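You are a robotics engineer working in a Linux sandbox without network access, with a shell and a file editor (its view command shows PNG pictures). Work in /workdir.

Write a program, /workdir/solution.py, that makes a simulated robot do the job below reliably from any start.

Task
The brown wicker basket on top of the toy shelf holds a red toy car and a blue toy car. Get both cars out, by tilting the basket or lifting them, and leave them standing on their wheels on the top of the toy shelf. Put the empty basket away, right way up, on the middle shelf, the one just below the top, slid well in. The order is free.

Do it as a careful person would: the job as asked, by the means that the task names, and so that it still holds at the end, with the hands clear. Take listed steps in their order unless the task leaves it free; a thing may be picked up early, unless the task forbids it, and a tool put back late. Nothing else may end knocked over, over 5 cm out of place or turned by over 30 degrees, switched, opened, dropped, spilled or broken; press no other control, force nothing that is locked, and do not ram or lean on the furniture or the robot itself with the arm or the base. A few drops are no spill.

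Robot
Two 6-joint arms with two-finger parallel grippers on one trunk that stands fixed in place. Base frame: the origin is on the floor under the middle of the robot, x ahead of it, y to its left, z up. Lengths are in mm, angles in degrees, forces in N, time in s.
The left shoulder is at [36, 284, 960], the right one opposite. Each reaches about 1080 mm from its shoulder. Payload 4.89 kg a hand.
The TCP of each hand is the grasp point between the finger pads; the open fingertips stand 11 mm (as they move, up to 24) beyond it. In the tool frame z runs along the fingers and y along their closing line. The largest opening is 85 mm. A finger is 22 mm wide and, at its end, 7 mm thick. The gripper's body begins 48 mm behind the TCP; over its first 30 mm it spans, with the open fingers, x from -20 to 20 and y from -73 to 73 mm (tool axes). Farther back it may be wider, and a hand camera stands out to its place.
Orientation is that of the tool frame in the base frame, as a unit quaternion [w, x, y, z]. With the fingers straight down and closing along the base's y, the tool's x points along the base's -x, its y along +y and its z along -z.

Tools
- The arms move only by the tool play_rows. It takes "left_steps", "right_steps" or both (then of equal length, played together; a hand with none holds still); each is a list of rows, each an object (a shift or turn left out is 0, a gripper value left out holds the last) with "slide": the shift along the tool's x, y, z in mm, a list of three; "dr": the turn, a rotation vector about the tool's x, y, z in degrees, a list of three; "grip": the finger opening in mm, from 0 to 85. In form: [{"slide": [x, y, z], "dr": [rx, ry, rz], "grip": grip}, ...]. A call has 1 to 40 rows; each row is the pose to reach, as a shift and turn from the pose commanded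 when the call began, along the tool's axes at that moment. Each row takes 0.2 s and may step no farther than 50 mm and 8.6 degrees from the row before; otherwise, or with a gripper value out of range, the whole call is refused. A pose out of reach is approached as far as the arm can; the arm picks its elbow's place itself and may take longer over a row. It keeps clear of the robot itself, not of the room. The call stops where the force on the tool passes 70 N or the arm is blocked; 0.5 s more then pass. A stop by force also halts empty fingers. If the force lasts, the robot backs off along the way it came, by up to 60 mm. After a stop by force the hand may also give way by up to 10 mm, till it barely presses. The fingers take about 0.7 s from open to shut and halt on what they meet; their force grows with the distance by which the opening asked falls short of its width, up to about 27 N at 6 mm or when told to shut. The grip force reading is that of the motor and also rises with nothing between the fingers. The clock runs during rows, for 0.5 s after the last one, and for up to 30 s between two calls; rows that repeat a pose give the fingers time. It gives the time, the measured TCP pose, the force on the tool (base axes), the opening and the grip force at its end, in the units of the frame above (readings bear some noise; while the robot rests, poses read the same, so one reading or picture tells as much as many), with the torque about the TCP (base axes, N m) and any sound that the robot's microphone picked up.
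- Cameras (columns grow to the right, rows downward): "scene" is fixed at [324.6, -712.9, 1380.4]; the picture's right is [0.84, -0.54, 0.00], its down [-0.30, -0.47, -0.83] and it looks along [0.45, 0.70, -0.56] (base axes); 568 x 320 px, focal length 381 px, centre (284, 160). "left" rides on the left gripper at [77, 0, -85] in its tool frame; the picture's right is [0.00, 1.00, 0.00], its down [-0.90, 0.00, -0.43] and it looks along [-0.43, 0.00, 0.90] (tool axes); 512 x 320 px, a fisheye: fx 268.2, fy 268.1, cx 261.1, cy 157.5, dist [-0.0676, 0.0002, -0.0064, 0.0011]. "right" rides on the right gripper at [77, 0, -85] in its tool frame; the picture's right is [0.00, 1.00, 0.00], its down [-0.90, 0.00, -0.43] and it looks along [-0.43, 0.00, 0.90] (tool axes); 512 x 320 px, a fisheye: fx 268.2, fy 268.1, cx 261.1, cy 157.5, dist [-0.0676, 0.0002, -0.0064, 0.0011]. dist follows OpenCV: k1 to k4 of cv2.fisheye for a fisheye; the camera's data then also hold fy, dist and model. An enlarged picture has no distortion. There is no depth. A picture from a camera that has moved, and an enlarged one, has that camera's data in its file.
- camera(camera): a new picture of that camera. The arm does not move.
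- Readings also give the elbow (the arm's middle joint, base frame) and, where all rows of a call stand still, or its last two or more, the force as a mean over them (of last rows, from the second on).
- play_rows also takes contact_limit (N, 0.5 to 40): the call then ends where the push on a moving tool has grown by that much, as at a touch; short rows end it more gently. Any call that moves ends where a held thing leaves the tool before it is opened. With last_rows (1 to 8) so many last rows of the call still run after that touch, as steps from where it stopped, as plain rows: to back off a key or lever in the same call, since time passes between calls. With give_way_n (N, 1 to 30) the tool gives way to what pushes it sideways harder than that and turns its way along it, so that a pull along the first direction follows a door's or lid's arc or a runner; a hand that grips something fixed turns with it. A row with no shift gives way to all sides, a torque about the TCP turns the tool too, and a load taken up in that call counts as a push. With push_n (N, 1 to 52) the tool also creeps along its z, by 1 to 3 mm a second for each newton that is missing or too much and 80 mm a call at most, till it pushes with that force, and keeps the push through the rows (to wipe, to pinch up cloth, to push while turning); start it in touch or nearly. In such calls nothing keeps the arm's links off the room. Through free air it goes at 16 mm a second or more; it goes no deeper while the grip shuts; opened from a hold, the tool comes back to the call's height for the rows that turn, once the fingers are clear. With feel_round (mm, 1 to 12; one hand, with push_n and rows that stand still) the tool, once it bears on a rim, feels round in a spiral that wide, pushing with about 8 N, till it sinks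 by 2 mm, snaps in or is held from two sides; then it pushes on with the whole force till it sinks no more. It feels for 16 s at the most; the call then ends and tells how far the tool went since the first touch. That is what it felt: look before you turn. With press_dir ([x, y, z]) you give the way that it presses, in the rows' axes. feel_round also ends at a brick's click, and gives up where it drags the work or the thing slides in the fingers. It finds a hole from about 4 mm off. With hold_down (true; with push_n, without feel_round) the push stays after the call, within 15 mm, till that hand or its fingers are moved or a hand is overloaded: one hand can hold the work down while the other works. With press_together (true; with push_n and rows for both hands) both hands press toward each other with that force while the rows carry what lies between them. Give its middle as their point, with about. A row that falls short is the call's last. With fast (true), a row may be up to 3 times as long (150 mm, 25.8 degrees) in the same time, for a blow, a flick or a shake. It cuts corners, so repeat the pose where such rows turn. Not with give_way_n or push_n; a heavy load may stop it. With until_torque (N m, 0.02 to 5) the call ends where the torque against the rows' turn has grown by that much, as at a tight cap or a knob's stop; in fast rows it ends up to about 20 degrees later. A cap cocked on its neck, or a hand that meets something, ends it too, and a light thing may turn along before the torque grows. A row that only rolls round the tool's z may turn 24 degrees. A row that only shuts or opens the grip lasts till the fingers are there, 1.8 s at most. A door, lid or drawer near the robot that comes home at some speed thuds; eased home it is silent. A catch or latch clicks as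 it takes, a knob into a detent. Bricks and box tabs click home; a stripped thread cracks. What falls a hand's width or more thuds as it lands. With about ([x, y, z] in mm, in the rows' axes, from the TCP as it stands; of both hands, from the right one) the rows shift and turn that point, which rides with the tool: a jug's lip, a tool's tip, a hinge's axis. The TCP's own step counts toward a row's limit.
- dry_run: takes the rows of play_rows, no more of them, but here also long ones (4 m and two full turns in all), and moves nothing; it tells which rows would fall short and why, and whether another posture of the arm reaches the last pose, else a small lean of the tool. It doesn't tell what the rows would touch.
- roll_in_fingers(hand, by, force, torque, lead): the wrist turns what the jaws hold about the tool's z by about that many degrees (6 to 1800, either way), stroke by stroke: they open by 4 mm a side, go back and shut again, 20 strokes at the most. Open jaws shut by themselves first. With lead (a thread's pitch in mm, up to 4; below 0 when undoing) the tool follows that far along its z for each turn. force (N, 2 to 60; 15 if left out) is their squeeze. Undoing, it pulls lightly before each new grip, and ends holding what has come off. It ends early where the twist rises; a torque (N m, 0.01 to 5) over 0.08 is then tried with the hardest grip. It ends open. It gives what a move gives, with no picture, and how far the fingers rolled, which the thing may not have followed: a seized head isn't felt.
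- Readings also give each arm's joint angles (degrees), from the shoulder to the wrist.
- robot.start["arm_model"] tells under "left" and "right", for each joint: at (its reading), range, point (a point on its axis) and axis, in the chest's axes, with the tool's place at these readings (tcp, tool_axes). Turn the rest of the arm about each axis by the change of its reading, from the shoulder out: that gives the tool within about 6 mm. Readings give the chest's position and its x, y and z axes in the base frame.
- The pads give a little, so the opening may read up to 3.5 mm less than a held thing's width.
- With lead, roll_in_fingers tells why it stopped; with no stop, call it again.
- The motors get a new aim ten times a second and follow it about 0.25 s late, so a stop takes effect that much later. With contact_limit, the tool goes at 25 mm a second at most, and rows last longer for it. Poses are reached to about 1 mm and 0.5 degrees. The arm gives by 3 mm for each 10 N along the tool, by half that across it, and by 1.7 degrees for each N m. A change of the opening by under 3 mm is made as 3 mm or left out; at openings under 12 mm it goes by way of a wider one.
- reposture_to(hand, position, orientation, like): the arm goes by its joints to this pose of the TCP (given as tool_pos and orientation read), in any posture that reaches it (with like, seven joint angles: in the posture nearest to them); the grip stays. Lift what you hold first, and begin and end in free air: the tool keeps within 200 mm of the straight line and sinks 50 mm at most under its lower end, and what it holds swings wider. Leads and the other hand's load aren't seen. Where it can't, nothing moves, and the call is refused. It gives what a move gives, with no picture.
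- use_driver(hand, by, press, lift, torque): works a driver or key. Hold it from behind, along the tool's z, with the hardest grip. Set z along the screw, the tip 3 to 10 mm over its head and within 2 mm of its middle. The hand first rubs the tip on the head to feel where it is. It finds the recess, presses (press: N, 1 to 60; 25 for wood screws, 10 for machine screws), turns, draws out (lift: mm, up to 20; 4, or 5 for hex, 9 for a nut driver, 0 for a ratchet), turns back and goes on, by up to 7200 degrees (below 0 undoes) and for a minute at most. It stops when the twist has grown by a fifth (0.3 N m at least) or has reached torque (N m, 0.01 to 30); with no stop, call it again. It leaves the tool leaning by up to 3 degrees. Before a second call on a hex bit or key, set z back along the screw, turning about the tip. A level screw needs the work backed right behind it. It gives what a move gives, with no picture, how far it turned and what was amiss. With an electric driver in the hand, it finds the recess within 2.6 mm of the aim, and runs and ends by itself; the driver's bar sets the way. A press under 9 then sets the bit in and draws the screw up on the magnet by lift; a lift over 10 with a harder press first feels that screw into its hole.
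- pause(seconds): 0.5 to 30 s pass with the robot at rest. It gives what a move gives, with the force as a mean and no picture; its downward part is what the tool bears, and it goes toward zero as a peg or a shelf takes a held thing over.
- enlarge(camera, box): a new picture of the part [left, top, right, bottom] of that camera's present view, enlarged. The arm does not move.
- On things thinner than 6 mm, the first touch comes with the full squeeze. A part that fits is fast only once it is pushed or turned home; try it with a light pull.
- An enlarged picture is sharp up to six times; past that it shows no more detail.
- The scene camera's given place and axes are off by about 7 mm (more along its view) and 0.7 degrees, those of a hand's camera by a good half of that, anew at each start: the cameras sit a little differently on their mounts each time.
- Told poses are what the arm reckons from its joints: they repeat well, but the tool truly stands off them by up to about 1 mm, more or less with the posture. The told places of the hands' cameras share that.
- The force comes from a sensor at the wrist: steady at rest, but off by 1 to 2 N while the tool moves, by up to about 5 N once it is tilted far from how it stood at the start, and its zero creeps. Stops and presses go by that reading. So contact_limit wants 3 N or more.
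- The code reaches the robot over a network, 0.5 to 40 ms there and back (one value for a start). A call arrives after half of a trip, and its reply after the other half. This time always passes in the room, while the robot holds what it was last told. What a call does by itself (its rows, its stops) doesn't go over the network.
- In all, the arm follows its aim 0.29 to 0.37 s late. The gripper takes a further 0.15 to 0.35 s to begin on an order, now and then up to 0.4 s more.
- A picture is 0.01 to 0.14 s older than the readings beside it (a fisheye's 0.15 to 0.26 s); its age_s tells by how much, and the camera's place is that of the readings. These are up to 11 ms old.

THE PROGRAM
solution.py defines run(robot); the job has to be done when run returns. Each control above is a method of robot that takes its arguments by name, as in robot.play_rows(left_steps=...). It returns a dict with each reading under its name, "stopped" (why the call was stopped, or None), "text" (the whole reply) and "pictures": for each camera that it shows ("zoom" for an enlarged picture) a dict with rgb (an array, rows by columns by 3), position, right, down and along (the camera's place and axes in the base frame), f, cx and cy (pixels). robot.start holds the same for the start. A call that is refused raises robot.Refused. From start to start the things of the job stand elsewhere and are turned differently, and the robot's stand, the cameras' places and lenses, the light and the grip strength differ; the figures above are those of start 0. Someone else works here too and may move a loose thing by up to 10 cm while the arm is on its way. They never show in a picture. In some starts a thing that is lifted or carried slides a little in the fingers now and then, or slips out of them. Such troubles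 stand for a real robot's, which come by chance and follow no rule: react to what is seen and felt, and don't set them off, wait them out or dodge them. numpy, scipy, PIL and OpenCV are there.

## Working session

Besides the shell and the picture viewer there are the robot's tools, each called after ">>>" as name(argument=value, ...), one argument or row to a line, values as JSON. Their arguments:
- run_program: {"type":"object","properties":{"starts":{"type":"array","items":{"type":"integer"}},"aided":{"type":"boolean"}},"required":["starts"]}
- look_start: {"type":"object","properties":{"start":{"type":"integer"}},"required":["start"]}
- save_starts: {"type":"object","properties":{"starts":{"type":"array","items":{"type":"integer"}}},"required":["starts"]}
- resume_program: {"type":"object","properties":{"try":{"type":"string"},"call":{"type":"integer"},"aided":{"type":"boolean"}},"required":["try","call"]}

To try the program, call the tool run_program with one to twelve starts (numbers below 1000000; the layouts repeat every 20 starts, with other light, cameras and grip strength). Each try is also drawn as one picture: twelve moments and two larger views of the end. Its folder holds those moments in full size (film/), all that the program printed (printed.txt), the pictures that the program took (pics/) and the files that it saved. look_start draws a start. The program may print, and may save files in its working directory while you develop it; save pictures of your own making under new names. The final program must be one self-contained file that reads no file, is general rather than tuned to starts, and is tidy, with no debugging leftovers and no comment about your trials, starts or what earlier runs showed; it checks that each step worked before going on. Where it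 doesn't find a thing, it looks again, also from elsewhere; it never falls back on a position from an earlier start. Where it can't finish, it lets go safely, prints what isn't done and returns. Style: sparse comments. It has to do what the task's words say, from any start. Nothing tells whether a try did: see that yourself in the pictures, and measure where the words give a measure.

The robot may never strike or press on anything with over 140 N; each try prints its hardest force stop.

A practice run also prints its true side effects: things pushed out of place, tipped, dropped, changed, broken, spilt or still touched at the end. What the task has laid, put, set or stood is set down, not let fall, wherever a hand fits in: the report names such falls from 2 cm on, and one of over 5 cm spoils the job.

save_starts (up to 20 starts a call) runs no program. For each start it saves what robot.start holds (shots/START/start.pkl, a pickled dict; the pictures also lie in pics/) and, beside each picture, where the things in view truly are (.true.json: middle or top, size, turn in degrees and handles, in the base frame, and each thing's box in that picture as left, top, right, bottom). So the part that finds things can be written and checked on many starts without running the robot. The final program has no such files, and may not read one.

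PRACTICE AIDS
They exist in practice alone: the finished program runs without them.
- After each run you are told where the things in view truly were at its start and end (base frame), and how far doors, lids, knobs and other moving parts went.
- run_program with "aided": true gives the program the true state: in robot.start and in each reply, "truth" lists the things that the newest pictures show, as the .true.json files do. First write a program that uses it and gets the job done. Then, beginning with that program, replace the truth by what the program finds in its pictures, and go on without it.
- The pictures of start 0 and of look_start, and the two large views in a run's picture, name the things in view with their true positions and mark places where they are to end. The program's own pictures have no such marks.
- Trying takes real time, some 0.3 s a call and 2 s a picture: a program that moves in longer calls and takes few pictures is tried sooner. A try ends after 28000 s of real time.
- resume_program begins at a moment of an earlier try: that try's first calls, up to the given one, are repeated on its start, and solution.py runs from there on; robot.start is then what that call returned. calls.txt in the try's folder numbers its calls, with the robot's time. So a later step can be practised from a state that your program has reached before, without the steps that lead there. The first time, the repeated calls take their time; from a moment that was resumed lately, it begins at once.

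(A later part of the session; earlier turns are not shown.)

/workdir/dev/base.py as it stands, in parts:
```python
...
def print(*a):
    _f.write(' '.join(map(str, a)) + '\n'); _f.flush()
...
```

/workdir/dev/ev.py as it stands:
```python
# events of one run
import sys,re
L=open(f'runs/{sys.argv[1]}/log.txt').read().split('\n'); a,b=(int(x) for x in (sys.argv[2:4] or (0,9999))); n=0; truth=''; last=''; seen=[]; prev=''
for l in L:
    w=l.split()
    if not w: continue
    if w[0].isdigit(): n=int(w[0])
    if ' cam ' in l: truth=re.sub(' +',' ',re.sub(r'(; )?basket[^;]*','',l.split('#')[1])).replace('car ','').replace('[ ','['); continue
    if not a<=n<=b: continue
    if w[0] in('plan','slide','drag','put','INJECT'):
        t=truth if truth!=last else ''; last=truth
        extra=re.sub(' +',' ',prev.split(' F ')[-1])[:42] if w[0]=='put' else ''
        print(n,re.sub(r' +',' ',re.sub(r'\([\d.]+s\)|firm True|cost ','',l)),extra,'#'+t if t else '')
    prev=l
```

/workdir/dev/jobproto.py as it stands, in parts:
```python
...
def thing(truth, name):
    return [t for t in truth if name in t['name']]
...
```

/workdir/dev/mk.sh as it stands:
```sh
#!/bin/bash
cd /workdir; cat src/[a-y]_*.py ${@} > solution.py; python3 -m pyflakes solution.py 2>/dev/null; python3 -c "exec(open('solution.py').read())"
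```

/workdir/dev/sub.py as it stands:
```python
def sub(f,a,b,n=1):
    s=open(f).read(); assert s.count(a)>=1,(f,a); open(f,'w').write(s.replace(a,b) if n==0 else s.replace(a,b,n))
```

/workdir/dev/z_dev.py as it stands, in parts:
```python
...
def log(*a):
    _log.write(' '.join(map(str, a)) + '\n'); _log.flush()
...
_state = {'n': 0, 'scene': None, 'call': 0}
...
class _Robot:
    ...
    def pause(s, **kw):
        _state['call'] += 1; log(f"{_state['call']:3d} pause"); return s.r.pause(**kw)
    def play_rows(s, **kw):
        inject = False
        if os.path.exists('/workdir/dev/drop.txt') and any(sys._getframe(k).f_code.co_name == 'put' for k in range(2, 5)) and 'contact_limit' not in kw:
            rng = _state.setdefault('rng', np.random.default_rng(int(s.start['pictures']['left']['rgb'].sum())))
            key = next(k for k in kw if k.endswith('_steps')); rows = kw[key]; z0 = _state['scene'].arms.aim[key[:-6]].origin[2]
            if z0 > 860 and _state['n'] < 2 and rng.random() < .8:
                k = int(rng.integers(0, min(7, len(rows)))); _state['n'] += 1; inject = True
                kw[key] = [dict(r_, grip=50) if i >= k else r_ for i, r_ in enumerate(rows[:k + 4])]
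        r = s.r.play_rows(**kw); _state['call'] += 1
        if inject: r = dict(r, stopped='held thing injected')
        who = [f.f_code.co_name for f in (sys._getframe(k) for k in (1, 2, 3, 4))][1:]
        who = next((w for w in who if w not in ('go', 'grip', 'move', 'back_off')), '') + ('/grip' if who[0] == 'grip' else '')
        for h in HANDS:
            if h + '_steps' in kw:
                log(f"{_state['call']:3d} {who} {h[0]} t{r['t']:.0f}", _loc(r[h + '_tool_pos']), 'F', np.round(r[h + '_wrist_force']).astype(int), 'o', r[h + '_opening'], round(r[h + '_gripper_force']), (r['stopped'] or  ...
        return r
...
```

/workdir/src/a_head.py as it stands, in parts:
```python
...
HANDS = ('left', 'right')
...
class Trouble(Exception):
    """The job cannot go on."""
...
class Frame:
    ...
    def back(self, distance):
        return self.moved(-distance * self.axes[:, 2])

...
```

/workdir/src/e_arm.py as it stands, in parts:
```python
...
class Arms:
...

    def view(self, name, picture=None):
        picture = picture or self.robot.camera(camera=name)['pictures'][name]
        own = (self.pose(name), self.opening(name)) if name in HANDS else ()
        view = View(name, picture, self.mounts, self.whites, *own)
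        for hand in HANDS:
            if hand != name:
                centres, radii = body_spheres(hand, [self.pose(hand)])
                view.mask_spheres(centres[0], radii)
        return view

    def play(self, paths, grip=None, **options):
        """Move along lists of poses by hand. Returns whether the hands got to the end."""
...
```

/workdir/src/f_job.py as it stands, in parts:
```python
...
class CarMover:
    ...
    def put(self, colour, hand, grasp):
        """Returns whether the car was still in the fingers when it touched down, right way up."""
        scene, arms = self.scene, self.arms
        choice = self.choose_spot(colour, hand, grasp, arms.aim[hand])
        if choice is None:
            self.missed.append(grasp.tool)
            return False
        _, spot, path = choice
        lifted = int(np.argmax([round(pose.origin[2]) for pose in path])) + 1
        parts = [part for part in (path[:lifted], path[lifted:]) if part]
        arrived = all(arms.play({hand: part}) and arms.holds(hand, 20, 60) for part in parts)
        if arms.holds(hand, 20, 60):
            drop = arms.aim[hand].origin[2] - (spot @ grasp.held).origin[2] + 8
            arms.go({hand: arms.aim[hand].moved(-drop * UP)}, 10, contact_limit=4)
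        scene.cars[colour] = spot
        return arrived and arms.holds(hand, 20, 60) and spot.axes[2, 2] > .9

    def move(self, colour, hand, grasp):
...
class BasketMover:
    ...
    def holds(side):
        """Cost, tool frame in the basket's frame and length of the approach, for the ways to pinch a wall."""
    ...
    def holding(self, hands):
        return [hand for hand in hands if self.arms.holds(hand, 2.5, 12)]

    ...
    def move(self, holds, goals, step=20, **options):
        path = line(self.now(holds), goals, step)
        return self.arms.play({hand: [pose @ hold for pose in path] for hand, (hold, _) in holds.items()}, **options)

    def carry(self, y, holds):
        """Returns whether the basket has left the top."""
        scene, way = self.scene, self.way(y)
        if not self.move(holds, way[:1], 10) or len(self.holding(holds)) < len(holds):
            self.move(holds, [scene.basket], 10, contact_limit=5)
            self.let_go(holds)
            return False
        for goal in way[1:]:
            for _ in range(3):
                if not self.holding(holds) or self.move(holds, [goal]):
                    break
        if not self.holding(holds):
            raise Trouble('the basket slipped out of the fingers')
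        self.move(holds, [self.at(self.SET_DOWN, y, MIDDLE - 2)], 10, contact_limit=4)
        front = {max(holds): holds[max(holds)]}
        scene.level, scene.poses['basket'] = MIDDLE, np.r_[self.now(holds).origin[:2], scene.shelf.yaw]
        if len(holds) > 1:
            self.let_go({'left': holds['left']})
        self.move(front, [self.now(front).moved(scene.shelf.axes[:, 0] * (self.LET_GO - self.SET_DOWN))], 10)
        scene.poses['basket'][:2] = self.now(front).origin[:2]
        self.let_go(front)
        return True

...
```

```bash
cd /workdir; python3 - <<'E'
import sys; sys.path.insert(0,'dev')
from sub import sub
sub('src/e_arm.py','''    def view(self, name, picture=None):''','''    def holding(self, hands, least, most):
        """The hands that hold a thing. A slack grip is read a second time, as the thing may only have slid."""
        if not all(self.holds(hand, least, most) for hand in hands):
            self.readings = self.robot.pause(seconds=.6)
        return [hand for hand in hands if self.holds(hand, least, most)]

    def view(self, name, picture=None):''')
f='src/f_job.py'
sub(f,"arms.play({hand: part}) and arms.holds(hand, 20, 60) for part in parts)","arms.play({hand: part}) and arms.holding([hand], 20, 60) for part in parts)")
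sub(f,'''        return arrived and arms.holds(hand, 20, 60) and spot.axes[2, 2] > .9
''','''        if not arms.holds(hand, 20, 60):
            print(f'The {colour} car slipped out of the fingers.')
            return False
        return arrived and spot.axes[2, 2] > .9
''')
sub(f,"        return [hand for hand in hands if self.arms.holds(hand, 2.5, 12)]","        return self.arms.holding(hands, 2.5, 12)")
sub(f,'''        if not self.holding(holds):
            raise Trouble('the basket slipped out of the fingers')
''','''        held = self.holding(holds)
        if not held:
            raise Trouble('the basket slipped out of the fingers')
        if len(held) < len(holds):
            print('The basket slipped out of one hand.')
''')
sub(f,'''            self.move(holds, [scene.basket], 10, contact_limit=5)
''','''            print('The basket was not lifted cleanly and is set back.')
            self.move(holds, [scene.basket], 10, contact_limit=5)
''')
sub('dev/z_dev.py',"""log(f"{_state['call']:3d} pause"); return s.r.pause(**kw)""","""r = s.r.pause(**kw); log(f"{_state['call']:3d} pause", [(r[h + '_opening'], round(r[h + '_gripper_force'])) for h in HANDS]); return r""")
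E
sed -n '/    def put(/,/    def look(/p' src/f_job.py; sed -n '/    def carry(/,/    def push_poses/p' src/f_job.py; grep -h "play l" runs/0[23]*/log.txt | awk '$0 ~ / o [0-9]\.[0-9] [0-9] /' | wc -l;  grep -h " o [0-9]\.[0-9] " runs/0[23]*/log.txt | grep -E " o ([0-2]\.[0-9] [0-9]+|[0-9]\.[0-9] [0-9]) " | cut -c1-120 | head -30
```

```text
    def put(self, colour, hand, grasp):
        """Returns whether the car was still in the fingers when it touched down, right way up."""
        scene, arms = self.scene, self.arms
        choice = self.choose_spot(colour, hand, grasp, arms.aim[hand])
        if choice is None:
            self.missed.append(grasp.tool)
            return False
        _, spot, path = choice
        lifted = int(np.argmax([round(pose.origin[2]) for pose in path])) + 1
        parts = [part for part in (path[:lifted], path[lifted:]) if part]
        arrived = all(arms.play({hand: part}) and arms.holding([hand], 20, 60) for part in parts)
        if arms.holds(hand, 20, 60):
            drop = arms.aim[hand].origin[2] - (spot @ grasp.held).origin[2] + 8
            arms.go({hand: arms.aim[hand].moved(-drop * UP)}, 10, contact_limit=4)
        scene.cars[colour] = spot
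        if not arms.holds(hand, 20, 60):
            print(f'The {colour} car slipped out of the fingers.')
            return False
        return arrived and spot.axes[2, 2] > .9

    def move(self, colour, hand, grasp):
        if not self.take(colour, hand, grasp):
            return False
        self.stood.discard(colour)
        if self.put(colour, hand, grasp):
            self.stood.add(colour)
        self.let_go(hand, grasp.width + 16, 50)
        self.scene.see_car(self.arms.view(hand), colour)
        return True

    def look(self):
    def carry(self, y, holds):
        """Returns whether the basket has left the top."""
        scene, way = self.scene, self.way(y)
        if not self.move(holds, way[:1], 10) or len(self.holding(holds)) < len(holds):
            print('The basket was not lifted cleanly and is set back.')
            self.move(holds, [scene.basket], 10, contact_limit=5)
            self.let_go(holds)
            return False
        for goal in way[1:]:
            for _ in range(3):
                if not self.holding(holds) or self.move(holds, [goal]):
                    break
        held = self.holding(holds)
        if not held:
            raise Trouble('the basket slipped out of the fingers')
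        if len(held) < len(holds):
            print('The basket slipped out of one hand.')
        self.move(holds, [self.at(self.SET_DOWN, y, MIDDLE - 2)], 10, contact_limit=4)
        front = {max(holds): holds[max(holds)]}
        scene.level, scene.poses['basket'] = MIDDLE, np.r_[self.now(holds).origin[:2], scene.shelf.yaw]
        if len(holds) > 1:
            self.let_go({'left': holds['left']})
        self.move(front, [self.now(front).moved(scene.shelf.axes[:, 0] * (self.LET_GO - self.SET_DOWN))], 10)
        scene.poses['basket'][:2] = self.now(front).origin[:2]
        self.let_go(front)
        return True

    def push_poses(self, hand):
0
 42 play r t79 [-104 -196  916] F [0 0 1] o 0.0 26 
 43 play r t80 [-104 -196  846] F [0 0 1] o 0.0 26 
 44 play r t83 [-104 -196  811] F [0 0 2] o 0.0 24 stopped in row 5 (right hand): the force on the tool changed by as mu
 45 play r t86 [ -82 -119  811] F [ 1 -1  4] o 0.0 22 
 46 play r t87 [ -82 -119  898] F [0 0 0] o 0.0 26 
 57 play r t97 [-56 -93 927] F [1 0 0] o 0.0 26 
 58 play r t99 [-56 -94 858] F [1 0 0] o 0.0 26 
 59 play r t101 [-56 -94 814] F [0 0 1] o 0.0 25 stopped in row 6 (right hand): the force on the tool changed by as much
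 60 play r t104 [ -15 -162  814] F [-2  1  7] o 0.0 24 
 61 play r t105 [ -16 -163  898] F [0 0 0] o 0.0 27 
117 play r t195 [-51 -34 921] F [-1  0  0] o 0.0 29 
118 play r t196 [-51 -34 851] F [-1  1  0] o 0.0 28 
119 play r t199 [-51 -34 815] F [-2  0  0] o 0.0 28 stopped in row 5 (right hand): the force on the tool changed by as m
120 play r t201 [ 10  18 795] F [0 0 0] o 0.0 28 
121 play r t203 [ 10  18 899] F [0 0 0] o 0.0 28 
128 play r t216 [112  91 907] F [-2  1 -1] o 0.0 26 
129 play r t217 [113  91 837] F [-2  1 -1] o 0.0 26 
130 play r t220 [114  91 801] F [-1  1  0] o 0.0 26 stopped in row 5 (right hand): the force on the tool changed by as m
131 play r t222 [ 48  63 784] F [-1  1 -1] o 0.0 26 
132 play r t224 [ 48  63 900] F [-1  1 -2] o 0.0 26 
194 play r t328 [ 96  74 925] F [-1  1  0] o 0.0 25 
195 play r t329 [ 97  74 855] F [-1  0  0] o 0.0 25 
196 play r t332 [ 97  74 811] F [-2  1  0] o 0.0 25 stopped in row 6 (right hand): the force on the tool changed by as m
197 play r t334 [ 59   5 808] F [-1  3  5] o 0.0 25 
198 play r t336 [ 59   4 894] F [-1  0 -1] o 0.0 24 
 53 play r t90 [  -3 -151  930] F [-1  0  1] o 0.0 22 
 54 play r t91 [  -2 -151  859] F [0 0 1] o 0.0 22 
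 55 play r t94 [  -2 -151  814] F [-1  0  0] o 0.0 22 stopped in row 6 (right hand): the force on the tool changed by as
 56 play r t96 [-47 -94 796] F [-1  0  0] o 0.0 22 
 57 play r t98 [-48 -94 900] F [0 0 0] o 0.0 22 
```

```bash
cd /workdir; python3 - <<'E'
import glob,re
n=0
for r in sorted(glob.glob('runs/0[123]*/log.txt')):
    L=open(r).read().split('\n'); on=False; seen=False
    for i,l in enumerate(L):
        if "plan" in l and "'left'" in l: on=True; seen=True
        elif l.strip().startswith('plan'): on=False
        m=re.search(r' o ([\d.]+) (\d+)',l)
        if on and m and float(m[1])<20 and (int(m[2])<15 or float(m[1])<4 or 'held' in l): print(r[5:-8],re.sub(' +',' ',l)[:110],'INJ' if 'INJECT' in ''.join(L) else '')
    n+=seen
print(n)
E
```

```text
014_start8  53 play l t86 [-34 -27 827] F [ 1 4 -2] o 6.6 4  
032_start301  51 play r t98 [-156 -122 827] F [1 0 1] o 6.3 0  
84
```

```bash
cd /workdir; rm -f dev/drop.txt; dev/mk.sh dev/z_dev.py; ls dev/*.txt
```

```text
ls: cannot access 'dev/*.txt': No such file or directory
```

>>> run_program(
  starts=[80,81,82,91,96,98,101,84,85,94,111,121],
  aided=true,
)

```text
start 80: the program ran to its end; ended at 142 s after 77 calls; force stops 0; side effects: none; picture: runs/034_start80/film.png
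truly, at the start (base frame, mm): toy car middle [812.0, -8.0, 766.0], turned -45.0 degrees; toy shelf top shelf top [831.0, 53.0, 740.0], turned -45.0 degrees; toy car middle [897.0, -93.0, 766.0], turned -45.0 degrees; apple basket middle [854.0, -51.0, 785.0], turned 45.0 degrees; toy shelf second shelf top [831.0, 53.0, 420.0], turned -45.0 degrees; letter block middle [619.0, 305.0, 760.0], turned -22.0 degrees
truly, at the end (base frame, mm): toy car middle [596.0, 200.0, 760.0], turned 45.0 degrees; toy shelf top shelf top [831.0, 53.0, 740.0], turned -45.0 degrees; toy car middle [725.0, 157.0, 760.0], turned -135.0 degrees; apple basket middle [866.0, 47.0, 465.0], turned 45.0 degrees; toy shelf second shelf top [831.0, 53.0, 420.0], turned -45.0 degrees; letter block middle [619.0, 305.0, 760.0], turned -22.0 degrees
Done: both cars stand on the top, the basket is on the middle shelf.

start 81: the program ran to its end; ended at 139 s after 77 calls; force stops 0; side effects: none; picture: runs/034_start81/film.png
truly, at the start (base frame, mm): toy car middle [752.0, -68.0, 766.0], turned -45.0 degrees; toy shelf top shelf top [760.0, -18.0, 740.0], turned -45.0 degrees; toy car middle [837.0, -153.0, 766.0], turned -45.0 degrees; apple basket middle [795.0, -110.0, 785.0], turned 45.0 degrees; toy shelf second shelf top [760.0, -18.0, 420.0], turned -45.0 degrees; letter block middle [559.0, 245.0, 760.0], turned -22.0 degrees
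truly, at the end (base frame, mm): toy car middle [662.0, 98.0, 760.0], turned -135.0 degrees; toy shelf top shelf top [760.0, -18.0, 740.0], turned -45.0 degrees; toy car middle [534.0, 142.0, 760.0], turned -134.0 degrees; apple basket middle [796.0, -24.0, 465.0], turned 45.0 degrees; toy shelf second shelf top [760.0, -18.0, 420.0], turned -45.0 degrees; letter block middle [559.0, 245.0, 760.0], turned -22.0 degrees
Done: both cars stand on the top, the basket is on the middle shelf.

start 82: the program ran to its end; ended at 138 s after 77 calls; force stops 0; side effects: none; picture: runs/034_start82/film.png
truly, at the start (base frame, mm): toy car middle [691.0, -30.0, 766.0], turned -90.0 degrees; toy shelf top shelf top [725.0, 0.0, 740.0], turned -90.0 degrees; toy car middle [691.0, -150.0, 766.0], turned -90.0 degrees; apple basket middle [691.0, -90.0, 785.0], turned 0.0 degrees; toy shelf second shelf top [725.0, 0.0, 420.0], turned -90.0 degrees; letter block middle [777.0, 328.0, 760.0], turned -67.0 degrees
truly, at the end (base frame, mm): toy car middle [742.0, 150.0, 760.0], turned -180.0 degrees; toy shelf top shelf top [725.0, 0.0, 740.0], turned -90.0 degrees; toy car middle [682.0, 269.0, 760.0], turned -180.0 degrees; apple basket middle [746.0, -31.0, 465.0], turned 0.0 degrees; toy shelf second shelf top [725.0, 0.0, 420.0], turned -90.0 degrees; letter block middle [777.0, 328.0, 760.0], turned -67.0 degrees
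Done: both cars stand on the top, the basket is on the middle shelf.

start 91: the program ran to its end; ended at 144 s after 77 calls; force stops 0; side effects: none; picture: runs/034_start91/film.png
truly, at the start (base frame, mm): toy car middle [820.0, 0.0, 766.0], turned -45.0 degrees; toy car middle [905.0, -85.0, 766.0], turned -45.0 degrees; apple basket middle [863.0, -42.0, 785.0], turned 45.0 degrees; toy shelf second shelf top [831.0, 53.0, 420.0], turned -45.0 degrees; letter block middle [628.0, 314.0, 760.0], turned -22.0 degrees
truly, at the end (base frame, mm): toy car middle [605.0, 212.0, 760.0], turned -135.0 degrees; toy shelf top shelf top [831.0, 53.0, 740.0], turned -45.0 degrees; toy car middle [735.0, 168.0, 760.0], turned -135.0 degrees; apple basket middle [925.0, -13.0, 465.0], turned 45.0 degrees; toy shelf second shelf top [831.0, 53.0, 420.0], turned -45.0 degrees; letter block middle [628.0, 314.0, 760.0], turned -22.0 degrees
Done: both cars stand on the top, the basket is on the middle shelf.

start 96: the program ran to its end; ended at 141 s after 77 calls; force stops 0; side effects: none; picture: runs/034_start96/film.png
truly, at the start (base frame, mm): toy car middle [814.0, -6.0, 766.0], turned -45.0 degrees; toy shelf top shelf top [831.0, 53.0, 740.0], turned -45.0 degrees; toy car middle [899.0, -91.0, 766.0], turned -45.0 degrees; apple basket middle [856.0, -49.0, 785.0], turned 45.0 degrees; toy shelf second shelf top [831.0, 53.0, 420.0], turned -45.0 degrees; letter block middle [622.0, 308.0, 760.0], turned -22.0 degrees
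truly, at the end (base frame, mm): toy car middle [596.0, 200.0, 760.0], turned -135.0 degrees; toy shelf top shelf top [831.0, 53.0, 740.0], turned -45.0 degrees; toy car middle [723.0, 159.0, 760.0], turned -134.0 degrees; apple basket middle [923.0, -10.0, 465.0], turned 45.0 degrees; toy shelf second shelf top [831.0, 53.0, 420.0], turned -45.0 degrees; letter block middle [622.0, 308.0, 760.0], turned -22.0 degrees
Done: both cars stand on the top, the basket is on the middle shelf.

start 98: the program ran to its end; ended at 141 s after 77 calls; force stops 0; side effects: none; picture: runs/034_start98/film.png
truly, at the start (base frame, mm): toy car middle [814.0, -6.0, 766.0], turned -45.0 degrees; toy car middle [899.0, -91.0, 766.0], turned -45.0 degrees; apple basket middle [856.0, -49.0, 785.0], turned 45.0 degrees; toy shelf second shelf top [831.0, 53.0, 420.0], turned -45.0 degrees; family room light switch middle [698.0, 387.0, 1173.0], turned to 25.0 degrees (shut -25.0, open 25.0); letter block middle [622.0, 308.0, 760.0], turned -22.0 degrees
truly, at the end (base frame, mm): toy car middle [597.0, 198.0, 760.0], turned 45.0 degrees; toy shelf top shelf top [831.0, 53.0, 740.0], turned -45.0 degrees; toy car middle [725.0, 158.0, 760.0], turned -137.0 degrees; apple basket middle [868.0, 44.0, 465.0], turned 45.0 degrees; toy shelf second shelf top [831.0, 53.0, 420.0], turned -45.0 degrees; letter block middle [622.0, 308.0, 760.0], turned -22.0 degrees
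truly, parts that move: family room light switch turns from -25 (shut) to 25 (open) degrees: 25 at the start, 25 to 25 on the way, 25 at the end
Done: both cars stand on the top, the basket is on the middle shelf.

start 101: the program ran to its end; ended at 191 s after 109 calls; force stops 0; side effects: none; picture: runs/034_start101/film.png
truly, at the start (base frame, mm): toy car middle [752.0, -68.0, 766.0], turned -45.0 degrees; toy shelf top shelf top [760.0, -17.0, 740.0], turned -45.0 degrees; toy car middle [837.0, -152.0, 766.0], turned -45.0 degrees; apple basket middle [795.0, -110.0, 785.0], turned 45.0 degrees; family room light switch middle [627.0, 316.0, 1173.0], turned to 25.0 degrees (shut -25.0, open 25.0); letter block middle [559.0, 246.0, 760.0], turned -22.0 degrees
truly, at the end (base frame, mm): toy car middle [666.0, 97.0, 760.0], turned 45.0 degrees; toy shelf top shelf top [760.0, -17.0, 740.0], turned -45.0 degrees; toy car middle [537.0, 140.0, 760.0], turned -135.0 degrees; apple basket middle [799.0, -27.0, 465.0], turned 45.0 degrees; letter block middle [559.0, 246.0, 760.0], turned -22.0 degrees
truly, parts that move: family room light switch turns from -25 (shut) to 25 (open) degrees: 25 at the start, 25 to 25 on the way, 25 at the end
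The blue car slipped out of the fingers.
Done: both cars stand on the top, the basket is on the middle shelf.

start 84: the program ran to its end; ended at 140 s after 77 calls; force stops 0; side effects: none; picture: runs/034_start84/film.png
truly, at the start (base frame, mm): toy car middle [720.0, -174.0, 766.0], turned -90.0 degrees; toy shelf top shelf top [725.0, 0.0, 740.0], turned -90.0 degrees; toy car middle [720.0, -294.0, 766.0], turned -90.0 degrees; apple basket middle [720.0, -234.0, 785.0], turned 0.0 degrees; letter block middle [806.0, 183.0, 760.0], turned -67.0 degrees
truly, at the end (base frame, mm): toy car middle [741.0, -2.0, 760.0], turned 0.0 degrees; toy shelf top shelf top [725.0, 0.0, 740.0], turned -90.0 degrees; toy car middle [710.0, 133.0, 760.0], turned 0.0 degrees; apple basket middle [746.0, -110.0, 465.0], turned 0.0 degrees; letter block middle [806.0, 183.0, 760.0], turned -67.0 degrees
Done: both cars stand on the top, the basket is on the middle shelf.

start 85: the program ran to its end; ended at 138 s after 77 calls; force stops 0; side effects: none; picture: runs/034_start85/film.png
truly, at the start (base frame, mm): toy car middle [720.0, -156.0, 766.0], turned -90.0 degrees; toy shelf top shelf top [725.0, -50.0, 740.0], turned -90.0 degrees; toy car middle [720.0, -276.0, 766.0], turned -90.0 degrees; apple basket middle [720.0, -216.0, 785.0], turned 0.0 degrees; family room light switch middle [867.0, 280.0, 1173.0], turned to 25.0 degrees (shut -25.0, open 25.0); letter block middle [806.0, 202.0, 760.0], turned -67.0 degrees
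truly, at the end (base frame, mm): toy car middle [740.0, 25.0, 760.0], turned -1.0 degrees; toy shelf top shelf top [725.0, -50.0, 740.0], turned -90.0 degrees; toy car middle [710.0, 145.0, 760.0], turned 180.0 degrees; apple basket middle [745.0, -163.0, 465.0], turned 0.0 degrees; family room light switch middle [867.0, 280.0, 1173.0], turned to 25.0 degrees (shut -25.0, open 25.0); letter block middle [806.0, 202.0, 760.0], turned -67.0 degrees
truly, parts that move: family room light switch turns from -25 (shut) to 25 (open) degrees: 25 at the start, 25 to 25 on the way, 25 at the end
Done: both cars stand on the top, the basket is on the middle shelf.

start 94: the program ran to its end; ended at 169 s after 94 calls; force stops 0; side effects: none; picture: runs/034_start94/film.png
truly, at the start (base frame, mm): toy car middle [720.0, -178.0, 766.0], turned -90.0 degrees; toy shelf top shelf top [725.0, -100.0, 740.0], turned -90.0 degrees; toy car middle [720.0, -298.0, 766.0], turned -90.0 degrees; apple basket middle [720.0, -238.0, 785.0], turned 0.0 degrees; toy shelf second shelf top [725.0, -100.0, 420.0], turned -90.0 degrees; letter block middle [806.0, 180.0, 760.0], turned -67.0 degrees
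truly, at the end (base frame, mm): toy car middle [739.0, 4.0, 760.0], turned 0.0 degrees; toy shelf top shelf top [725.0, -100.0, 740.0], turned -90.0 degrees; toy car middle [711.0, 126.0, 760.0], turned 0.0 degrees; apple basket middle [746.0, -131.0, 465.0], turned 0.0 degrees; toy shelf second shelf top [725.0, -100.0, 420.0], turned -90.0 degrees; letter block middle [806.0, 180.0, 760.0], turned -67.0 degrees
The blue car slipped out of the fingers.
Done: both cars stand on the top, the basket is on the middle shelf.

start 111: the program ran to its end; ended at 143 s after 77 calls; force stops 0; side effects: none; picture: runs/034_start111/film.png
truly, at the start (base frame, mm): toy car middle [820.0, 0.0, 766.0], turned -45.0 degrees; toy shelf top shelf top [831.0, 53.0, 740.0], turned -45.0 degrees; toy car middle [905.0, -85.0, 766.0], turned -45.0 degrees; apple basket middle [863.0, -42.0, 785.0], turned 45.0 degrees; toy shelf second shelf top [831.0, 53.0, 420.0], turned -45.0 degrees; letter block middle [628.0, 314.0, 760.0], turned -22.0 degrees
truly, at the end (base frame, mm): toy car middle [606.0, 211.0, 760.0], turned -135.0 degrees; toy shelf top shelf top [831.0, 53.0, 740.0], turned -45.0 degrees; toy car middle [734.0, 167.0, 760.0], turned -135.0 degrees; apple basket middle [924.0, -13.0, 465.0], turned 45.0 degrees; toy shelf second shelf top [831.0, 53.0, 420.0], turned -45.0 degrees; letter block middle [628.0, 314.0, 760.0], turned -22.0 degrees
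Done: both cars stand on the top, the basket is on the middle shelf.

start 121: the program ran to its end; ended at 142 s after 77 calls; force stops 0; side effects: none; picture: runs/034_start121/film.png
truly, at the start (base frame, mm): toy car middle [752.0, -68.0, 766.0], turned -45.0 degrees; toy shelf top shelf top [760.0, -17.0, 740.0], turned -45.0 degrees; toy car middle [837.0, -152.0, 766.0], turned -45.0 degrees; apple basket middle [795.0, -110.0, 785.0], turned 45.0 degrees; toy shelf second shelf top [760.0, -17.0, 420.0], turned -45.0 degrees; letter block middle [559.0, 246.0, 760.0], turned -22.0 degrees
truly, at the end (base frame, mm): toy car middle [664.0, 100.0, 760.0], turned -135.0 degrees; toy shelf top shelf top [760.0, -17.0, 740.0], turned -45.0 degrees; toy car middle [537.0, 141.0, 760.0], turned -135.0 degrees; apple basket middle [853.0, -81.0, 465.0], turned 45.0 degrees; toy shelf second shelf top [760.0, -17.0, 420.0], turned -45.0 degrees; letter block middle [559.0, 246.0, 760.0], turned -22.0 degrees
Done: both cars stand on the top, the basket is on the middle shelf.
```

```bash
cd /workdir; for s in 101 94; do echo == $s; python3 dev/ev.py 034_start$s | grep -v "'left'" | cut -c1-150; grep -B2 -E "pause|held" runs/034_start$s/log.txt | cut -c1-130; done; dev/mk.sh; python3 dev/lint.py; md5sum solution.py; awk 'length>120' solution.py | wc -l; diff dev/final_5777.py solution.py
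```

```text
== 101
7  plan blue right 1.5 o 64 [ -40 -150 772] [-1. 0. 0.]   # [-41 -29 766] 180 t0; [-40 -148 766] 180 t0
16  put False [-45 270 760] 90 roll 0  [0 0 0] o 30.4 0 stopped in row 21 (right  
21  plan blue right 4.5 o 60 [ 16 -58 781] [ 8. -16. -0.]   # [-55 1 766] -178 t0; [12 -65 769] 8 t115
32  put False [-45 270 772] 90 roll 42  [0 1 2] o 34.0 38 stopped in row 5 (right  
39  plan blue right 1.5 o 64 [-63 273 766] [90. 0. 0.]   # [-55 1 766] -178 t0; [-63 271 760] 88 t0
50  put True [-45 270 760] 90 roll 0  [0 0 1] o 32.0 17 stopped in row 2 (right  
55  plan red right 12.4 o 54 [-53 -7 779] [ 2. 18. -0.]   # [-55 1 766] -178 t0; [-45 271 760] 90 t0
66  put True [ 15 150 760] -90 roll 0  [1 0 0] o 38.0 34 stopped in row 5 (right  
      find_car blue [ -39 -149  766] 179 roll 0 (0.4s)
 15 play r t30 [ -40 -150  772] F [0 0 1] o 38.0 38 
 16 play r t35 [  5 -26 843] F [0 0 0] o 30.4 0 stopped in row 21 (right hand): the held thing left the tool; the commanded
== 94
7  plan blue right 1.5 o 64 [ -3 -197 772] [-1. 0. 0.]   # [-5 -77 766] -180 t0; [-5 -197 766] -180 t0
17  put False [-15 225 760] -90 roll 0  [0 0 0] o 30.0 0 stopped in row 15 (right  
24  plan blue right 1.5 o 64 [ -9 161 766] [88. 0. 0.]   # [-5 -77 766] -180 t0; [-11 162 760] -91 t0
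35  put True [-15 225 760] -90 roll 0  [0 0 2] o 38.1 28 stopped in row 5 (right  
40  plan red right 1.5 o 64 [ -5 -81 772] [0. 0. 0.]   # [-5 -77 766] -180 t0; [-15 227 760] -90 t0
51  put True [ 15 105 760] -90 roll 0  [-1 0 0] o 38.1 26 stopped in row 5 (right 
 15 play r t28 [  -3 -198  772] F [0 0 0] o 38.1 25 
 16 play r t33 [ 11 -80 886] F [-1  0 -1] o 38.1 25 
 17 play r t37 [-16 225 798] F [0 0 0] o 30.0 0 stopped in row 15 (right hand): the held thing left the tool; the commanded
unused globals []
b40dd1d108b16b6c6ec3488ba0a98c85  solution.py
0
722a723,728
>     def holding(self, hands, least, most):
>         """The hands that hold a thing. A slack grip is read a second time, as the thing may only have slid."""
>         if not all(self.holds(hand, least, most) for hand in hands):
>             self.readings = self.robot.pause(seconds=.6)
>         return [hand for hand in hands if self.holds(hand, least, most)]
> 
910,911c916,917
<     def in_basket(self, car):
<         return self.level == TOP and self.basket.covers(car.origin, BX, BY)
---
>     def in_basket(self, car, margin=0):
>         return self.level == TOP and self.basket.covers(car.origin, BX + margin, BY + margin)
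967c973
<         places = scene.shelf.out([(x, y, TOP + 20) for x in range(-60, 61, 15) for y in range(-315, 316, 15)])
---
>         places = scene.shelf.out([(x, y, TOP + 20) for x in range(-90, 91, 15) for y in range(-315, 316, 15)])
971c977,978
<         space = distance_to(points, scene.obstacles('floor', colour)).min(-1)
---
>         from_edge = scene.shelf.into(points)[..., 0] + DEEP
>         space = np.minimum(distance_to(points, scene.obstacles('floor', colour)), from_edge - 8).min(-1)
978c985
<             cost += .4 * abs(away - (55 if last else 180))
---
>             cost += .4 * abs(away - 55) if last else .7 * abs(away - 175)
980c987,988
<         order = sorted(np.argwhere(space > 22), key=lambda at: cost[tuple(at)])[:900]
---
>         cost += 3 * np.maximum(22 - space, 0)
>         order = sorted(np.argwhere(space > 10), key=lambda at: cost[tuple(at)])[:900]
1003,1009c1011,1027
<     def tracks(self, start, end):
<         """Ways to carry a car: turned first, and then kept back from the shelf's front edge if that can be done."""
<         shelf, turned = self.scene.shelf, Frame(start.origin, end.axes)
<         half = between(turned, end, .5)
<         bow = min(15 - shelf.into(half.origin)[0], .3 * np.linalg.norm(end.origin - start.origin) - 30)
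<         for shift in (bow, bow / 2, 0) if bow > 10 else (0,):
<             yield [start] + line(start, [turned, half.moved(shift * shelf.axes[:, 0]), end], 30)
---
>     def set_back(self, hand, pose):
>         """The pose, moved from the shelf's front edge toward its middle as far as the hand reaches."""
>         shelf = self.scene.shelf
>         shift = max(15 - shelf.into(pose.origin)[0], 0) * shelf.axes[:, 0]
>         poses = [pose.moved(part * shift) for part in np.linspace(1, 0, 13)]
>         room = clearance(hand, [pose.raised(HOVER) for pose in poses], 0, [(shelf, WALLS)])
>         return poses[np.argmax(room > 7)]
> 
>     def tracks(self, hand, start, end):
>         """Ways to carry a car: turned first, and over the basket's rim well back from the edge if that can be done."""
>         scene, turned = self.scene, Frame(start.origin, end.axes)
>         way = line(turned, [end], 10)
>         if any(map(scene.in_basket, way)):
>             rim = [pose for pose in way if scene.in_basket(pose, 72) and not scene.in_basket(pose, -60)]
>             bends = [self.set_back(hand, pose) for pose in rim[:1] + rim[-1:]]
>             yield [start] + line(start, [turned, *bends, end], 30)
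>         yield [start] + line(start, [turned, end], 30)
1027c1045
<                 for track in self.tracks(start, tool):
---
>                 for track in self.tracks(hand, start, tool):
1146c1164
<         arrived = all(arms.play({hand: part}) and arms.holds(hand, 20, 60) for part in parts)
---
>         arrived = all(arms.play({hand: part}) and arms.holding([hand], 20, 60) for part in parts)
1151c1169,1172
<         return arrived and arms.holds(hand, 20, 60) and spot.axes[2, 2] > .9
---
>         if not arms.holds(hand, 20, 60):
>             print(f'The {colour} car slipped out of the fingers.')
>             return False
>         return arrived and spot.axes[2, 2] > .9
1256c1277
<         return [hand for hand in hands if self.arms.holds(hand, 2.5, 12)]
---
>         return self.arms.holding(hands, 2.5, 12)
1297a1319
>             print('The basket was not lifted cleanly and is set back.')
1305c1327,1328
<         if not self.holding(holds):
---
>         held = self.holding(holds)
>         if not held:
1306a1330,1331
>         if len(held) < len(holds):
>             print('The basket slipped out of one hand.')
```

```bash
cd /workdir; python3 - <<'E'
import sys; sys.path.insert(0,'dev')
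from sub import sub
sub('dev/z_dev.py',"        if inject: r = dict(r, stopped='held thing injected')\n","""        if inject: r = dict(r, stopped='held thing injected')
        if 'slack' in _inj and 'contact_limit' not in kw and any(sys._getframe(k).f_code.co_name in ('put', 'carry') for k in range(2, 5)) and not r['stopped']:
            r = dict(r, right_gripper_force=0., left_gripper_force=0.)
""")
E
echo slack > dev/inject.txt; dev/mk.sh dev/z_dev.py
```

```text
(no output)
```

>>> run_program(
  starts=[3],
  aided=true,
)

```text
start 3: the program ran to its end; ended at 167 s after 94 calls; force stops 0; side effects: none; picture: runs/035_start3/film.png
truly, at the start (base frame, mm): toy car middle [720.0, -166.0, 766.0], turned -90.0 degrees; toy shelf top shelf top [725.0, -100.0, 740.0], turned -90.0 degrees; toy car middle [720.0, -286.0, 766.0], turned -90.0 degrees; apple basket middle [720.0, -226.0, 785.0], turned 0.0 degrees; letter block middle [806.0, 192.0, 760.0], turned -67.0 degrees; family room light switch middle [867.0, 230.0, 1173.0], turned to 25.0 degrees (shut -25.0, open 25.0)
truly, at the end (base frame, mm): toy car middle [740.0, 18.0, 760.0], turned -180.0 degrees; toy shelf top shelf top [725.0, -100.0, 740.0], turned -90.0 degrees; toy car middle [711.0, 138.0, 760.0], turned 0.0 degrees; apple basket middle [746.0, -213.0, 465.0], turned 0.0 degrees; family room light switch middle [867.0, 230.0, 1173.0], turned to 25.0 degrees (shut -25.0, open 25.0); letter block middle [806.0, 192.0, 760.0], turned -67.0 degrees
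truly, parts that move: family room light switch turns from -25 (shut) to 25 (open) degrees: 25 at the start, 25 to 25 on the way, 25 at the end
Done: both cars stand on the top, the basket is on the middle shelf.
```

```bash
cd /workdir; grep -B1 pause runs/035_start3/log.txt | cut -c1-100 | head -40; rm -f dev/inject.txt; dev/mk.sh; md5sum solution.py
```

```text
 16 play r t35 [ 11 -66 886] F [ 0  0 -1] o 38.0 0 
 17 pause [(85.2, 0), (38.0, 39)]
 18 play r t40 [-15 240 798] F [0 0 0] o 38.0 0 
 19 pause [(85.2, 0), (38.0, 39)]
--
 41 play r t75 [ -58 -103  887] F [0 0 0] o 38.0 0 
 42 pause [(85.2, 0), (38.0, 39)]
 43 play r t83 [ 14 116 800] F [ 1  0 -1] o 38.0 0 
 44 pause [(85.2, 0), (38.0, 38)]
--
 62 play r t112 [-122 -151  826] F [-1  2 -2] o 6.0 0 
 63 pause [(6.0, 39), (6.0, 39)]
--
 64 play r t116 [-318 -150  826] F [-1  1  0] o 6.0 0 
 65 pause [(6.0, 39), (6.0, 38)]
--
 66 play r t119 [-410 -138  826] F [-1  1 -1] o 6.0 0 
 67 pause [(6.0, 40), (6.0, 39)]
--
 68 play r t123 [-410 -138  656] F [-1  0  0] o 6.0 0 
 69 pause [(6.0, 39), (6.0, 38)]
--
 70 play r t127 [-318 -138  531] F [-3 -1  0] o 6.0 0 
 71 pause [(6.0, 39), (6.0, 39)]
--
 72 play r t129 [-263 -138  521] F [-2  1 -2] o 6.0 0 
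 73 pause [(6.0, 39), (6.0, 39)]
b40dd1d108b16b6c6ec3488ba0a98c85  solution.py
```

>>> run_program(
  starts=[400,401,402,403,404,405,406,407,408,409,410,411],
)

```text
start 400: the program ran to its end; ended at 136 s after 74 calls; force stops 0; side effects: none; picture: runs/036_start400/film.png
truly, at the start (base frame, mm): toy car middle [812.0, -8.0, 766.0], turned -45.0 degrees; toy shelf top shelf top [831.0, 53.0, 740.0], turned -45.0 degrees; toy car middle [897.0, -93.0, 766.0], turned -45.0 degrees; apple basket middle [854.0, -51.0, 785.0], turned 45.0 degrees; toy shelf second shelf top [831.0, 53.0, 420.0], turned -45.0 degrees; letter block middle [619.0, 306.0, 760.0], turned -22.0 degrees
truly, at the end (base frame, mm): toy car middle [593.0, 201.0, 760.0], turned -135.0 degrees; toy shelf top shelf top [831.0, 53.0, 740.0], turned -45.0 degrees; toy car middle [722.0, 158.0, 760.0], turned -134.0 degrees; apple basket middle [865.0, 47.0, 465.0], turned 46.0 degrees; toy shelf second shelf top [831.0, 53.0, 420.0], turned -45.0 degrees; letter block middle [619.0, 306.0, 760.0], turned -22.0 degrees
Done: both cars stand on the top, the basket is on the middle shelf.

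start 401: the program ran to its end; ended at 142 s after 74 calls; force stops 0; side effects: none; picture: runs/036_start401/film.png
truly, at the start (base frame, mm): toy car middle [752.0, -68.0, 766.0], turned -45.0 degrees; toy shelf top shelf top [760.0, -17.0, 740.0], turned -45.0 degrees; toy car middle [837.0, -152.0, 766.0], turned -45.0 degrees; apple basket middle [795.0, -110.0, 785.0], turned 45.0 degrees; toy shelf second shelf top [760.0, -17.0, 420.0], turned -45.0 degrees; letter block middle [559.0, 246.0, 760.0], turned -22.0 degrees
truly, at the end (base frame, mm): toy car middle [662.0, 98.0, 760.0], turned -135.0 degrees; toy shelf top shelf top [760.0, -17.0, 740.0], turned -45.0 degrees; toy car middle [536.0, 140.0, 760.0], turned -134.0 degrees; apple basket middle [854.0, -82.0, 465.0], turned 45.0 degrees; toy shelf second shelf top [760.0, -17.0, 420.0], turned -45.0 degrees; family room light switch middle [627.0, 316.0, 1173.0], turned to 25.0 degrees (shut -25.0, open 25.0); letter block middle [559.0, 246.0, 760.0], turned -22.0 degrees
truly, parts that move: family room light switch turns from -25 (shut) to 25 (open) degrees: 25 at the start, 25 to 25 on the way, 25 at the end
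Done: both cars stand on the top, the basket is on the middle shelf.

start 402: the program ran to its end; ended at 134 s after 74 calls; force stops 0; side effects: none; picture: runs/036_start402/film.png
truly, at the start (base frame, mm): toy car middle [691.0, -30.0, 766.0], turned -90.0 degrees; toy shelf top shelf top [725.0, 0.0, 740.0], turned -90.0 degrees; toy car middle [691.0, -150.0, 766.0], turned -90.0 degrees; apple basket middle [691.0, -90.0, 785.0], turned 0.0 degrees; letter block middle [777.0, 328.0, 760.0], turned -67.0 degrees
truly, at the end (base frame, mm): toy car middle [740.0, 152.0, 760.0], turned -180.0 degrees; toy shelf top shelf top [725.0, 0.0, 740.0], turned -90.0 degrees; toy car middle [680.0, 272.0, 760.0], turned -180.0 degrees; apple basket middle [746.0, -110.0, 465.0], turned 0.0 degrees; letter block middle [777.0, 328.0, 760.0], turned -67.0 degrees
Done: both cars stand on the top, the basket is on the middle shelf.

start 403: the program ran to its end; ended at 141 s after 74 calls; force stops 0; side effects: none; picture: runs/036_start403/film.png
truly, at the start (base frame, mm): toy car middle [720.0, -166.0, 766.0], turned -90.0 degrees; toy shelf top shelf top [725.0, -100.0, 740.0], turned -90.0 degrees; toy car middle [720.0, -286.0, 766.0], turned -90.0 degrees; apple basket middle [720.0, -226.0, 785.0], turned 0.0 degrees; family room light switch middle [867.0, 230.0, 1173.0], turned to 25.0 degrees (shut -25.0, open 25.0); letter block middle [806.0, 192.0, 760.0], turned -67.0 degrees
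truly, at the end (base frame, mm): toy car middle [739.0, 18.0, 760.0], turned 0.0 degrees; toy shelf top shelf top [725.0, -100.0, 740.0], turned -90.0 degrees; toy car middle [710.0, 138.0, 760.0], turned 0.0 degrees; apple basket middle [746.0, -132.0, 465.0], turned 0.0 degrees; family room light switch middle [867.0, 230.0, 1173.0], turned to 25.0 degrees (shut -25.0, open 25.0); letter block middle [806.0, 192.0, 760.0], turned -67.0 degrees
truly, parts that move: family room light switch turns from -25 (shut) to 25 (open) degrees: 25 at the start, 25 to 25 on the way, 25 at the end
Done: both cars stand on the top, the basket is on the middle shelf.

start 404: the program ran to its end; ended at 140 s after 74 calls; force stops 0; side effects: none; picture: runs/036_start404/film.png
truly, at the start (base frame, mm): toy car middle [720.0, -174.0, 766.0], turned -90.0 degrees; toy shelf top shelf top [725.0, 0.0, 740.0], turned -90.0 degrees; toy car middle [720.0, -294.0, 766.0], turned -90.0 degrees; apple basket middle [720.0, -234.0, 785.0], turned 0.0 degrees; letter block middle [806.0, 183.0, 760.0], turned -67.0 degrees
truly, at the end (base frame, mm): toy car middle [741.0, 2.0, 760.0], turned 180.0 degrees; toy shelf top shelf top [725.0, 0.0, 740.0], turned -90.0 degrees; toy car middle [710.0, 136.0, 760.0], turned -180.0 degrees; apple basket middle [746.0, -32.0, 465.0], turned 0.0 degrees; letter block middle [806.0, 183.0, 760.0], turned -67.0 degrees
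Done: both cars stand on the top, the basket is on the middle shelf.

start 405: the program ran to its end; ended at 141 s after 74 calls; force stops 0; side effects: none; picture: runs/036_start405/film.png
truly, at the start (base frame, mm): toy car middle [720.0, -156.0, 766.0], turned -90.0 degrees; toy shelf top shelf top [725.0, -50.0, 740.0], turned -90.0 degrees; toy car middle [720.0, -276.0, 766.0], turned -90.0 degrees; apple basket middle [720.0, -216.0, 785.0], turned 0.0 degrees; letter block middle [806.0, 202.0, 760.0], turned -67.0 degrees
truly, at the end (base frame, mm): toy car middle [739.0, 25.0, 760.0], turned -180.0 degrees; toy shelf top shelf top [725.0, -50.0, 740.0], turned -90.0 degrees; toy car middle [708.0, 147.0, 760.0], turned -180.0 degrees; apple basket middle [746.0, -158.0, 465.0], turned 0.0 degrees; letter block middle [806.0, 202.0, 760.0], turned -67.0 degrees
Done: both cars stand on the top, the basket is on the middle shelf.

start 406: the program ran to its end; ended at 250 s after 137 calls; force stops 0; side effects: none; picture: runs/036_start406/film.png
truly, at the start (base frame, mm): toy car middle [720.0, -216.0, 766.0], turned -90.0 degrees; toy shelf top shelf top [725.0, -50.0, 740.0], turned -90.0 degrees; toy car middle [720.0, -336.0, 766.0], turned -90.0 degrees; apple basket middle [720.0, -276.0, 785.0], turned 0.0 degrees; family room light switch middle [867.0, 280.0, 1173.0], turned to 25.0 degrees (shut -25.0, open 25.0); letter block middle [806.0, 142.0, 760.0], turned -67.0 degrees
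truly, at the end (base frame, mm): toy car middle [771.0, -35.0, 760.0], turned 0.0 degrees; toy shelf top shelf top [725.0, -50.0, 740.0], turned -90.0 degrees; toy car middle [696.0, 75.0, 760.0], turned 178.0 degrees; apple basket middle [746.0, -81.0, 465.0], turned 0.0 degrees; letter block middle [806.0, 142.0, 760.0], turned -67.0 degrees; family room light switch middle [867.0, 280.0, 1173.0], turned to 25.0 degrees (shut -25.0, open 25.0)
truly, parts that move: family room light switch turns from -25 (shut) to 25 (open) degrees: 25 at the start, 25 to 25 on the way, 25 at the end
The blue car slipped out of the fingers.
The red car slipped out of the fingers.
The red car slipped out of the fingers.
Done: both cars stand on the top, the basket is on the middle shelf.

start 407: the program ran to its end; ended at 142 s after 74 calls; force stops 0; side effects: none; picture: runs/036_start407/film.png
truly, at the start (base frame, mm): toy car middle [720.0, -169.0, 766.0], turned -90.0 degrees; toy shelf top shelf top [725.0, -50.0, 740.0], turned -90.0 degrees; toy car middle [720.0, -289.0, 766.0], turned -90.0 degrees; apple basket middle [720.0, -229.0, 785.0], turned 0.0 degrees; letter block middle [806.0, 189.0, 760.0], turned -67.0 degrees
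truly, at the end (base frame, mm): toy car middle [741.0, 8.0, 760.0], turned 0.0 degrees; toy shelf top shelf top [725.0, -50.0, 740.0], turned -90.0 degrees; toy car middle [710.0, 129.0, 760.0], turned 0.0 degrees; apple basket middle [746.0, -83.0, 465.0], turned 0.0 degrees; letter block middle [806.0, 189.0, 760.0], turned -67.0 degrees
Done: both cars stand on the top, the basket is on the middle shelf.

start 408: the program ran to its end; ended at 143 s after 74 calls; force stops 0; side effects: none; picture: runs/036_start408/film.png
truly, at the start (base frame, mm): toy car middle [720.0, -159.0, 766.0], turned -90.0 degrees; toy shelf top shelf top [725.0, -50.0, 740.0], turned -90.0 degrees; toy car middle [720.0, -279.0, 766.0], turned -90.0 degrees; apple basket middle [720.0, -219.0, 785.0], turned 0.0 degrees; letter block middle [806.0, 199.0, 760.0], turned -67.0 degrees
truly, at the end (base frame, mm): toy car middle [741.0, 23.0, 760.0], turned 0.0 degrees; toy shelf top shelf top [725.0, -50.0, 740.0], turned -90.0 degrees; toy car middle [710.0, 144.0, 760.0], turned 0.0 degrees; apple basket middle [746.0, -161.0, 465.0], turned 0.0 degrees; letter block middle [806.0, 199.0, 760.0], turned -67.0 degrees
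Done: both cars stand on the top, the basket is on the middle shelf.

start 409: the program ran to its end; ended at 141 s after 74 calls; force stops 0; side effects: none; picture: runs/036_start409/film.png
truly, at the start (base frame, mm): toy car middle [720.0, -145.0, 766.0], turned -90.0 degrees; toy shelf top shelf top [725.0, -50.0, 740.0], turned -90.0 degrees; toy car middle [720.0, -265.0, 766.0], turned -90.0 degrees; apple basket middle [720.0, -205.0, 785.0], turned 0.0 degrees; letter block middle [806.0, 213.0, 760.0], turned -67.0 degrees
truly, at the end (base frame, mm): toy car middle [741.0, 39.0, 760.0], turned -180.0 degrees; toy shelf top shelf top [725.0, -50.0, 740.0], turned -90.0 degrees; toy car middle [711.0, 160.0, 760.0], turned -180.0 degrees; apple basket middle [746.0, -160.0, 465.0], turned 0.0 degrees; letter block middle [806.0, 213.0, 760.0], turned -67.0 degrees
Done: both cars stand on the top, the basket is on the middle shelf.

start 410: the program ran to its end; ended at 163 s after 88 calls; force stops 0; side effects: none; picture: runs/036_start410/film.png
truly, at the start (base frame, mm): toy car middle [720.0, -198.0, 766.0], turned -90.0 degrees; toy shelf top shelf top [725.0, -50.0, 740.0], turned -90.0 degrees; toy car middle [720.0, -318.0, 766.0], turned -90.0 degrees; apple basket middle [720.0, -258.0, 785.0], turned 0.0 degrees; family room light switch middle [867.0, 280.0, 1173.0], turned to 25.0 degrees (shut -25.0, open 25.0); letter block middle [806.0, 160.0, 760.0], turned -67.0 degrees
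truly, at the end (base frame, mm): toy car middle [739.0, -23.0, 760.0], turned 0.0 degrees; toy shelf top shelf top [725.0, -50.0, 740.0], turned -90.0 degrees; toy car middle [710.0, 101.0, 760.0], turned 0.0 degrees; apple basket middle [746.0, -82.0, 465.0], turned 0.0 degrees; letter block middle [806.0, 160.0, 760.0], turned -67.0 degrees; family room light switch middle [867.0, 280.0, 1173.0], turned to 25.0 degrees (shut -25.0, open 25.0)
truly, parts that move: family room light switch turns from -25 (shut) to 25 (open) degrees: 25 at the start, 25 to 25 on the way, 25 at the end
The blue car slipped out of the fingers.
Done: both cars stand on the top, the basket is on the middle shelf.

start 411: the program ran to its end; ended at 152 s after 81 calls; force stops 0; side effects: none; picture: runs/036_start411/film.png
truly, at the start (base frame, mm): toy car middle [820.0, 0.0, 766.0], turned -45.0 degrees; toy car middle [905.0, -85.0, 766.0], turned -45.0 degrees; apple basket middle [863.0, -42.0, 785.0], turned 45.0 degrees; toy shelf second shelf top [831.0, 53.0, 420.0], turned -45.0 degrees; letter block middle [628.0, 314.0, 760.0], turned -22.0 degrees
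truly, at the end (base frame, mm): toy car middle [608.0, 211.0, 760.0], turned -135.0 degrees; toy shelf top shelf top [831.0, 53.0, 740.0], turned -45.0 degrees; toy car middle [733.0, 169.0, 760.0], turned -90.0 degrees; apple basket middle [926.0, -13.0, 465.0], turned 45.0 degrees; toy shelf second shelf top [831.0, 53.0, 420.0], turned -45.0 degrees; letter block middle [628.0, 314.0, 760.0], turned -22.0 degrees
Done: both cars stand on the top, the basket is on the middle shelf.
```

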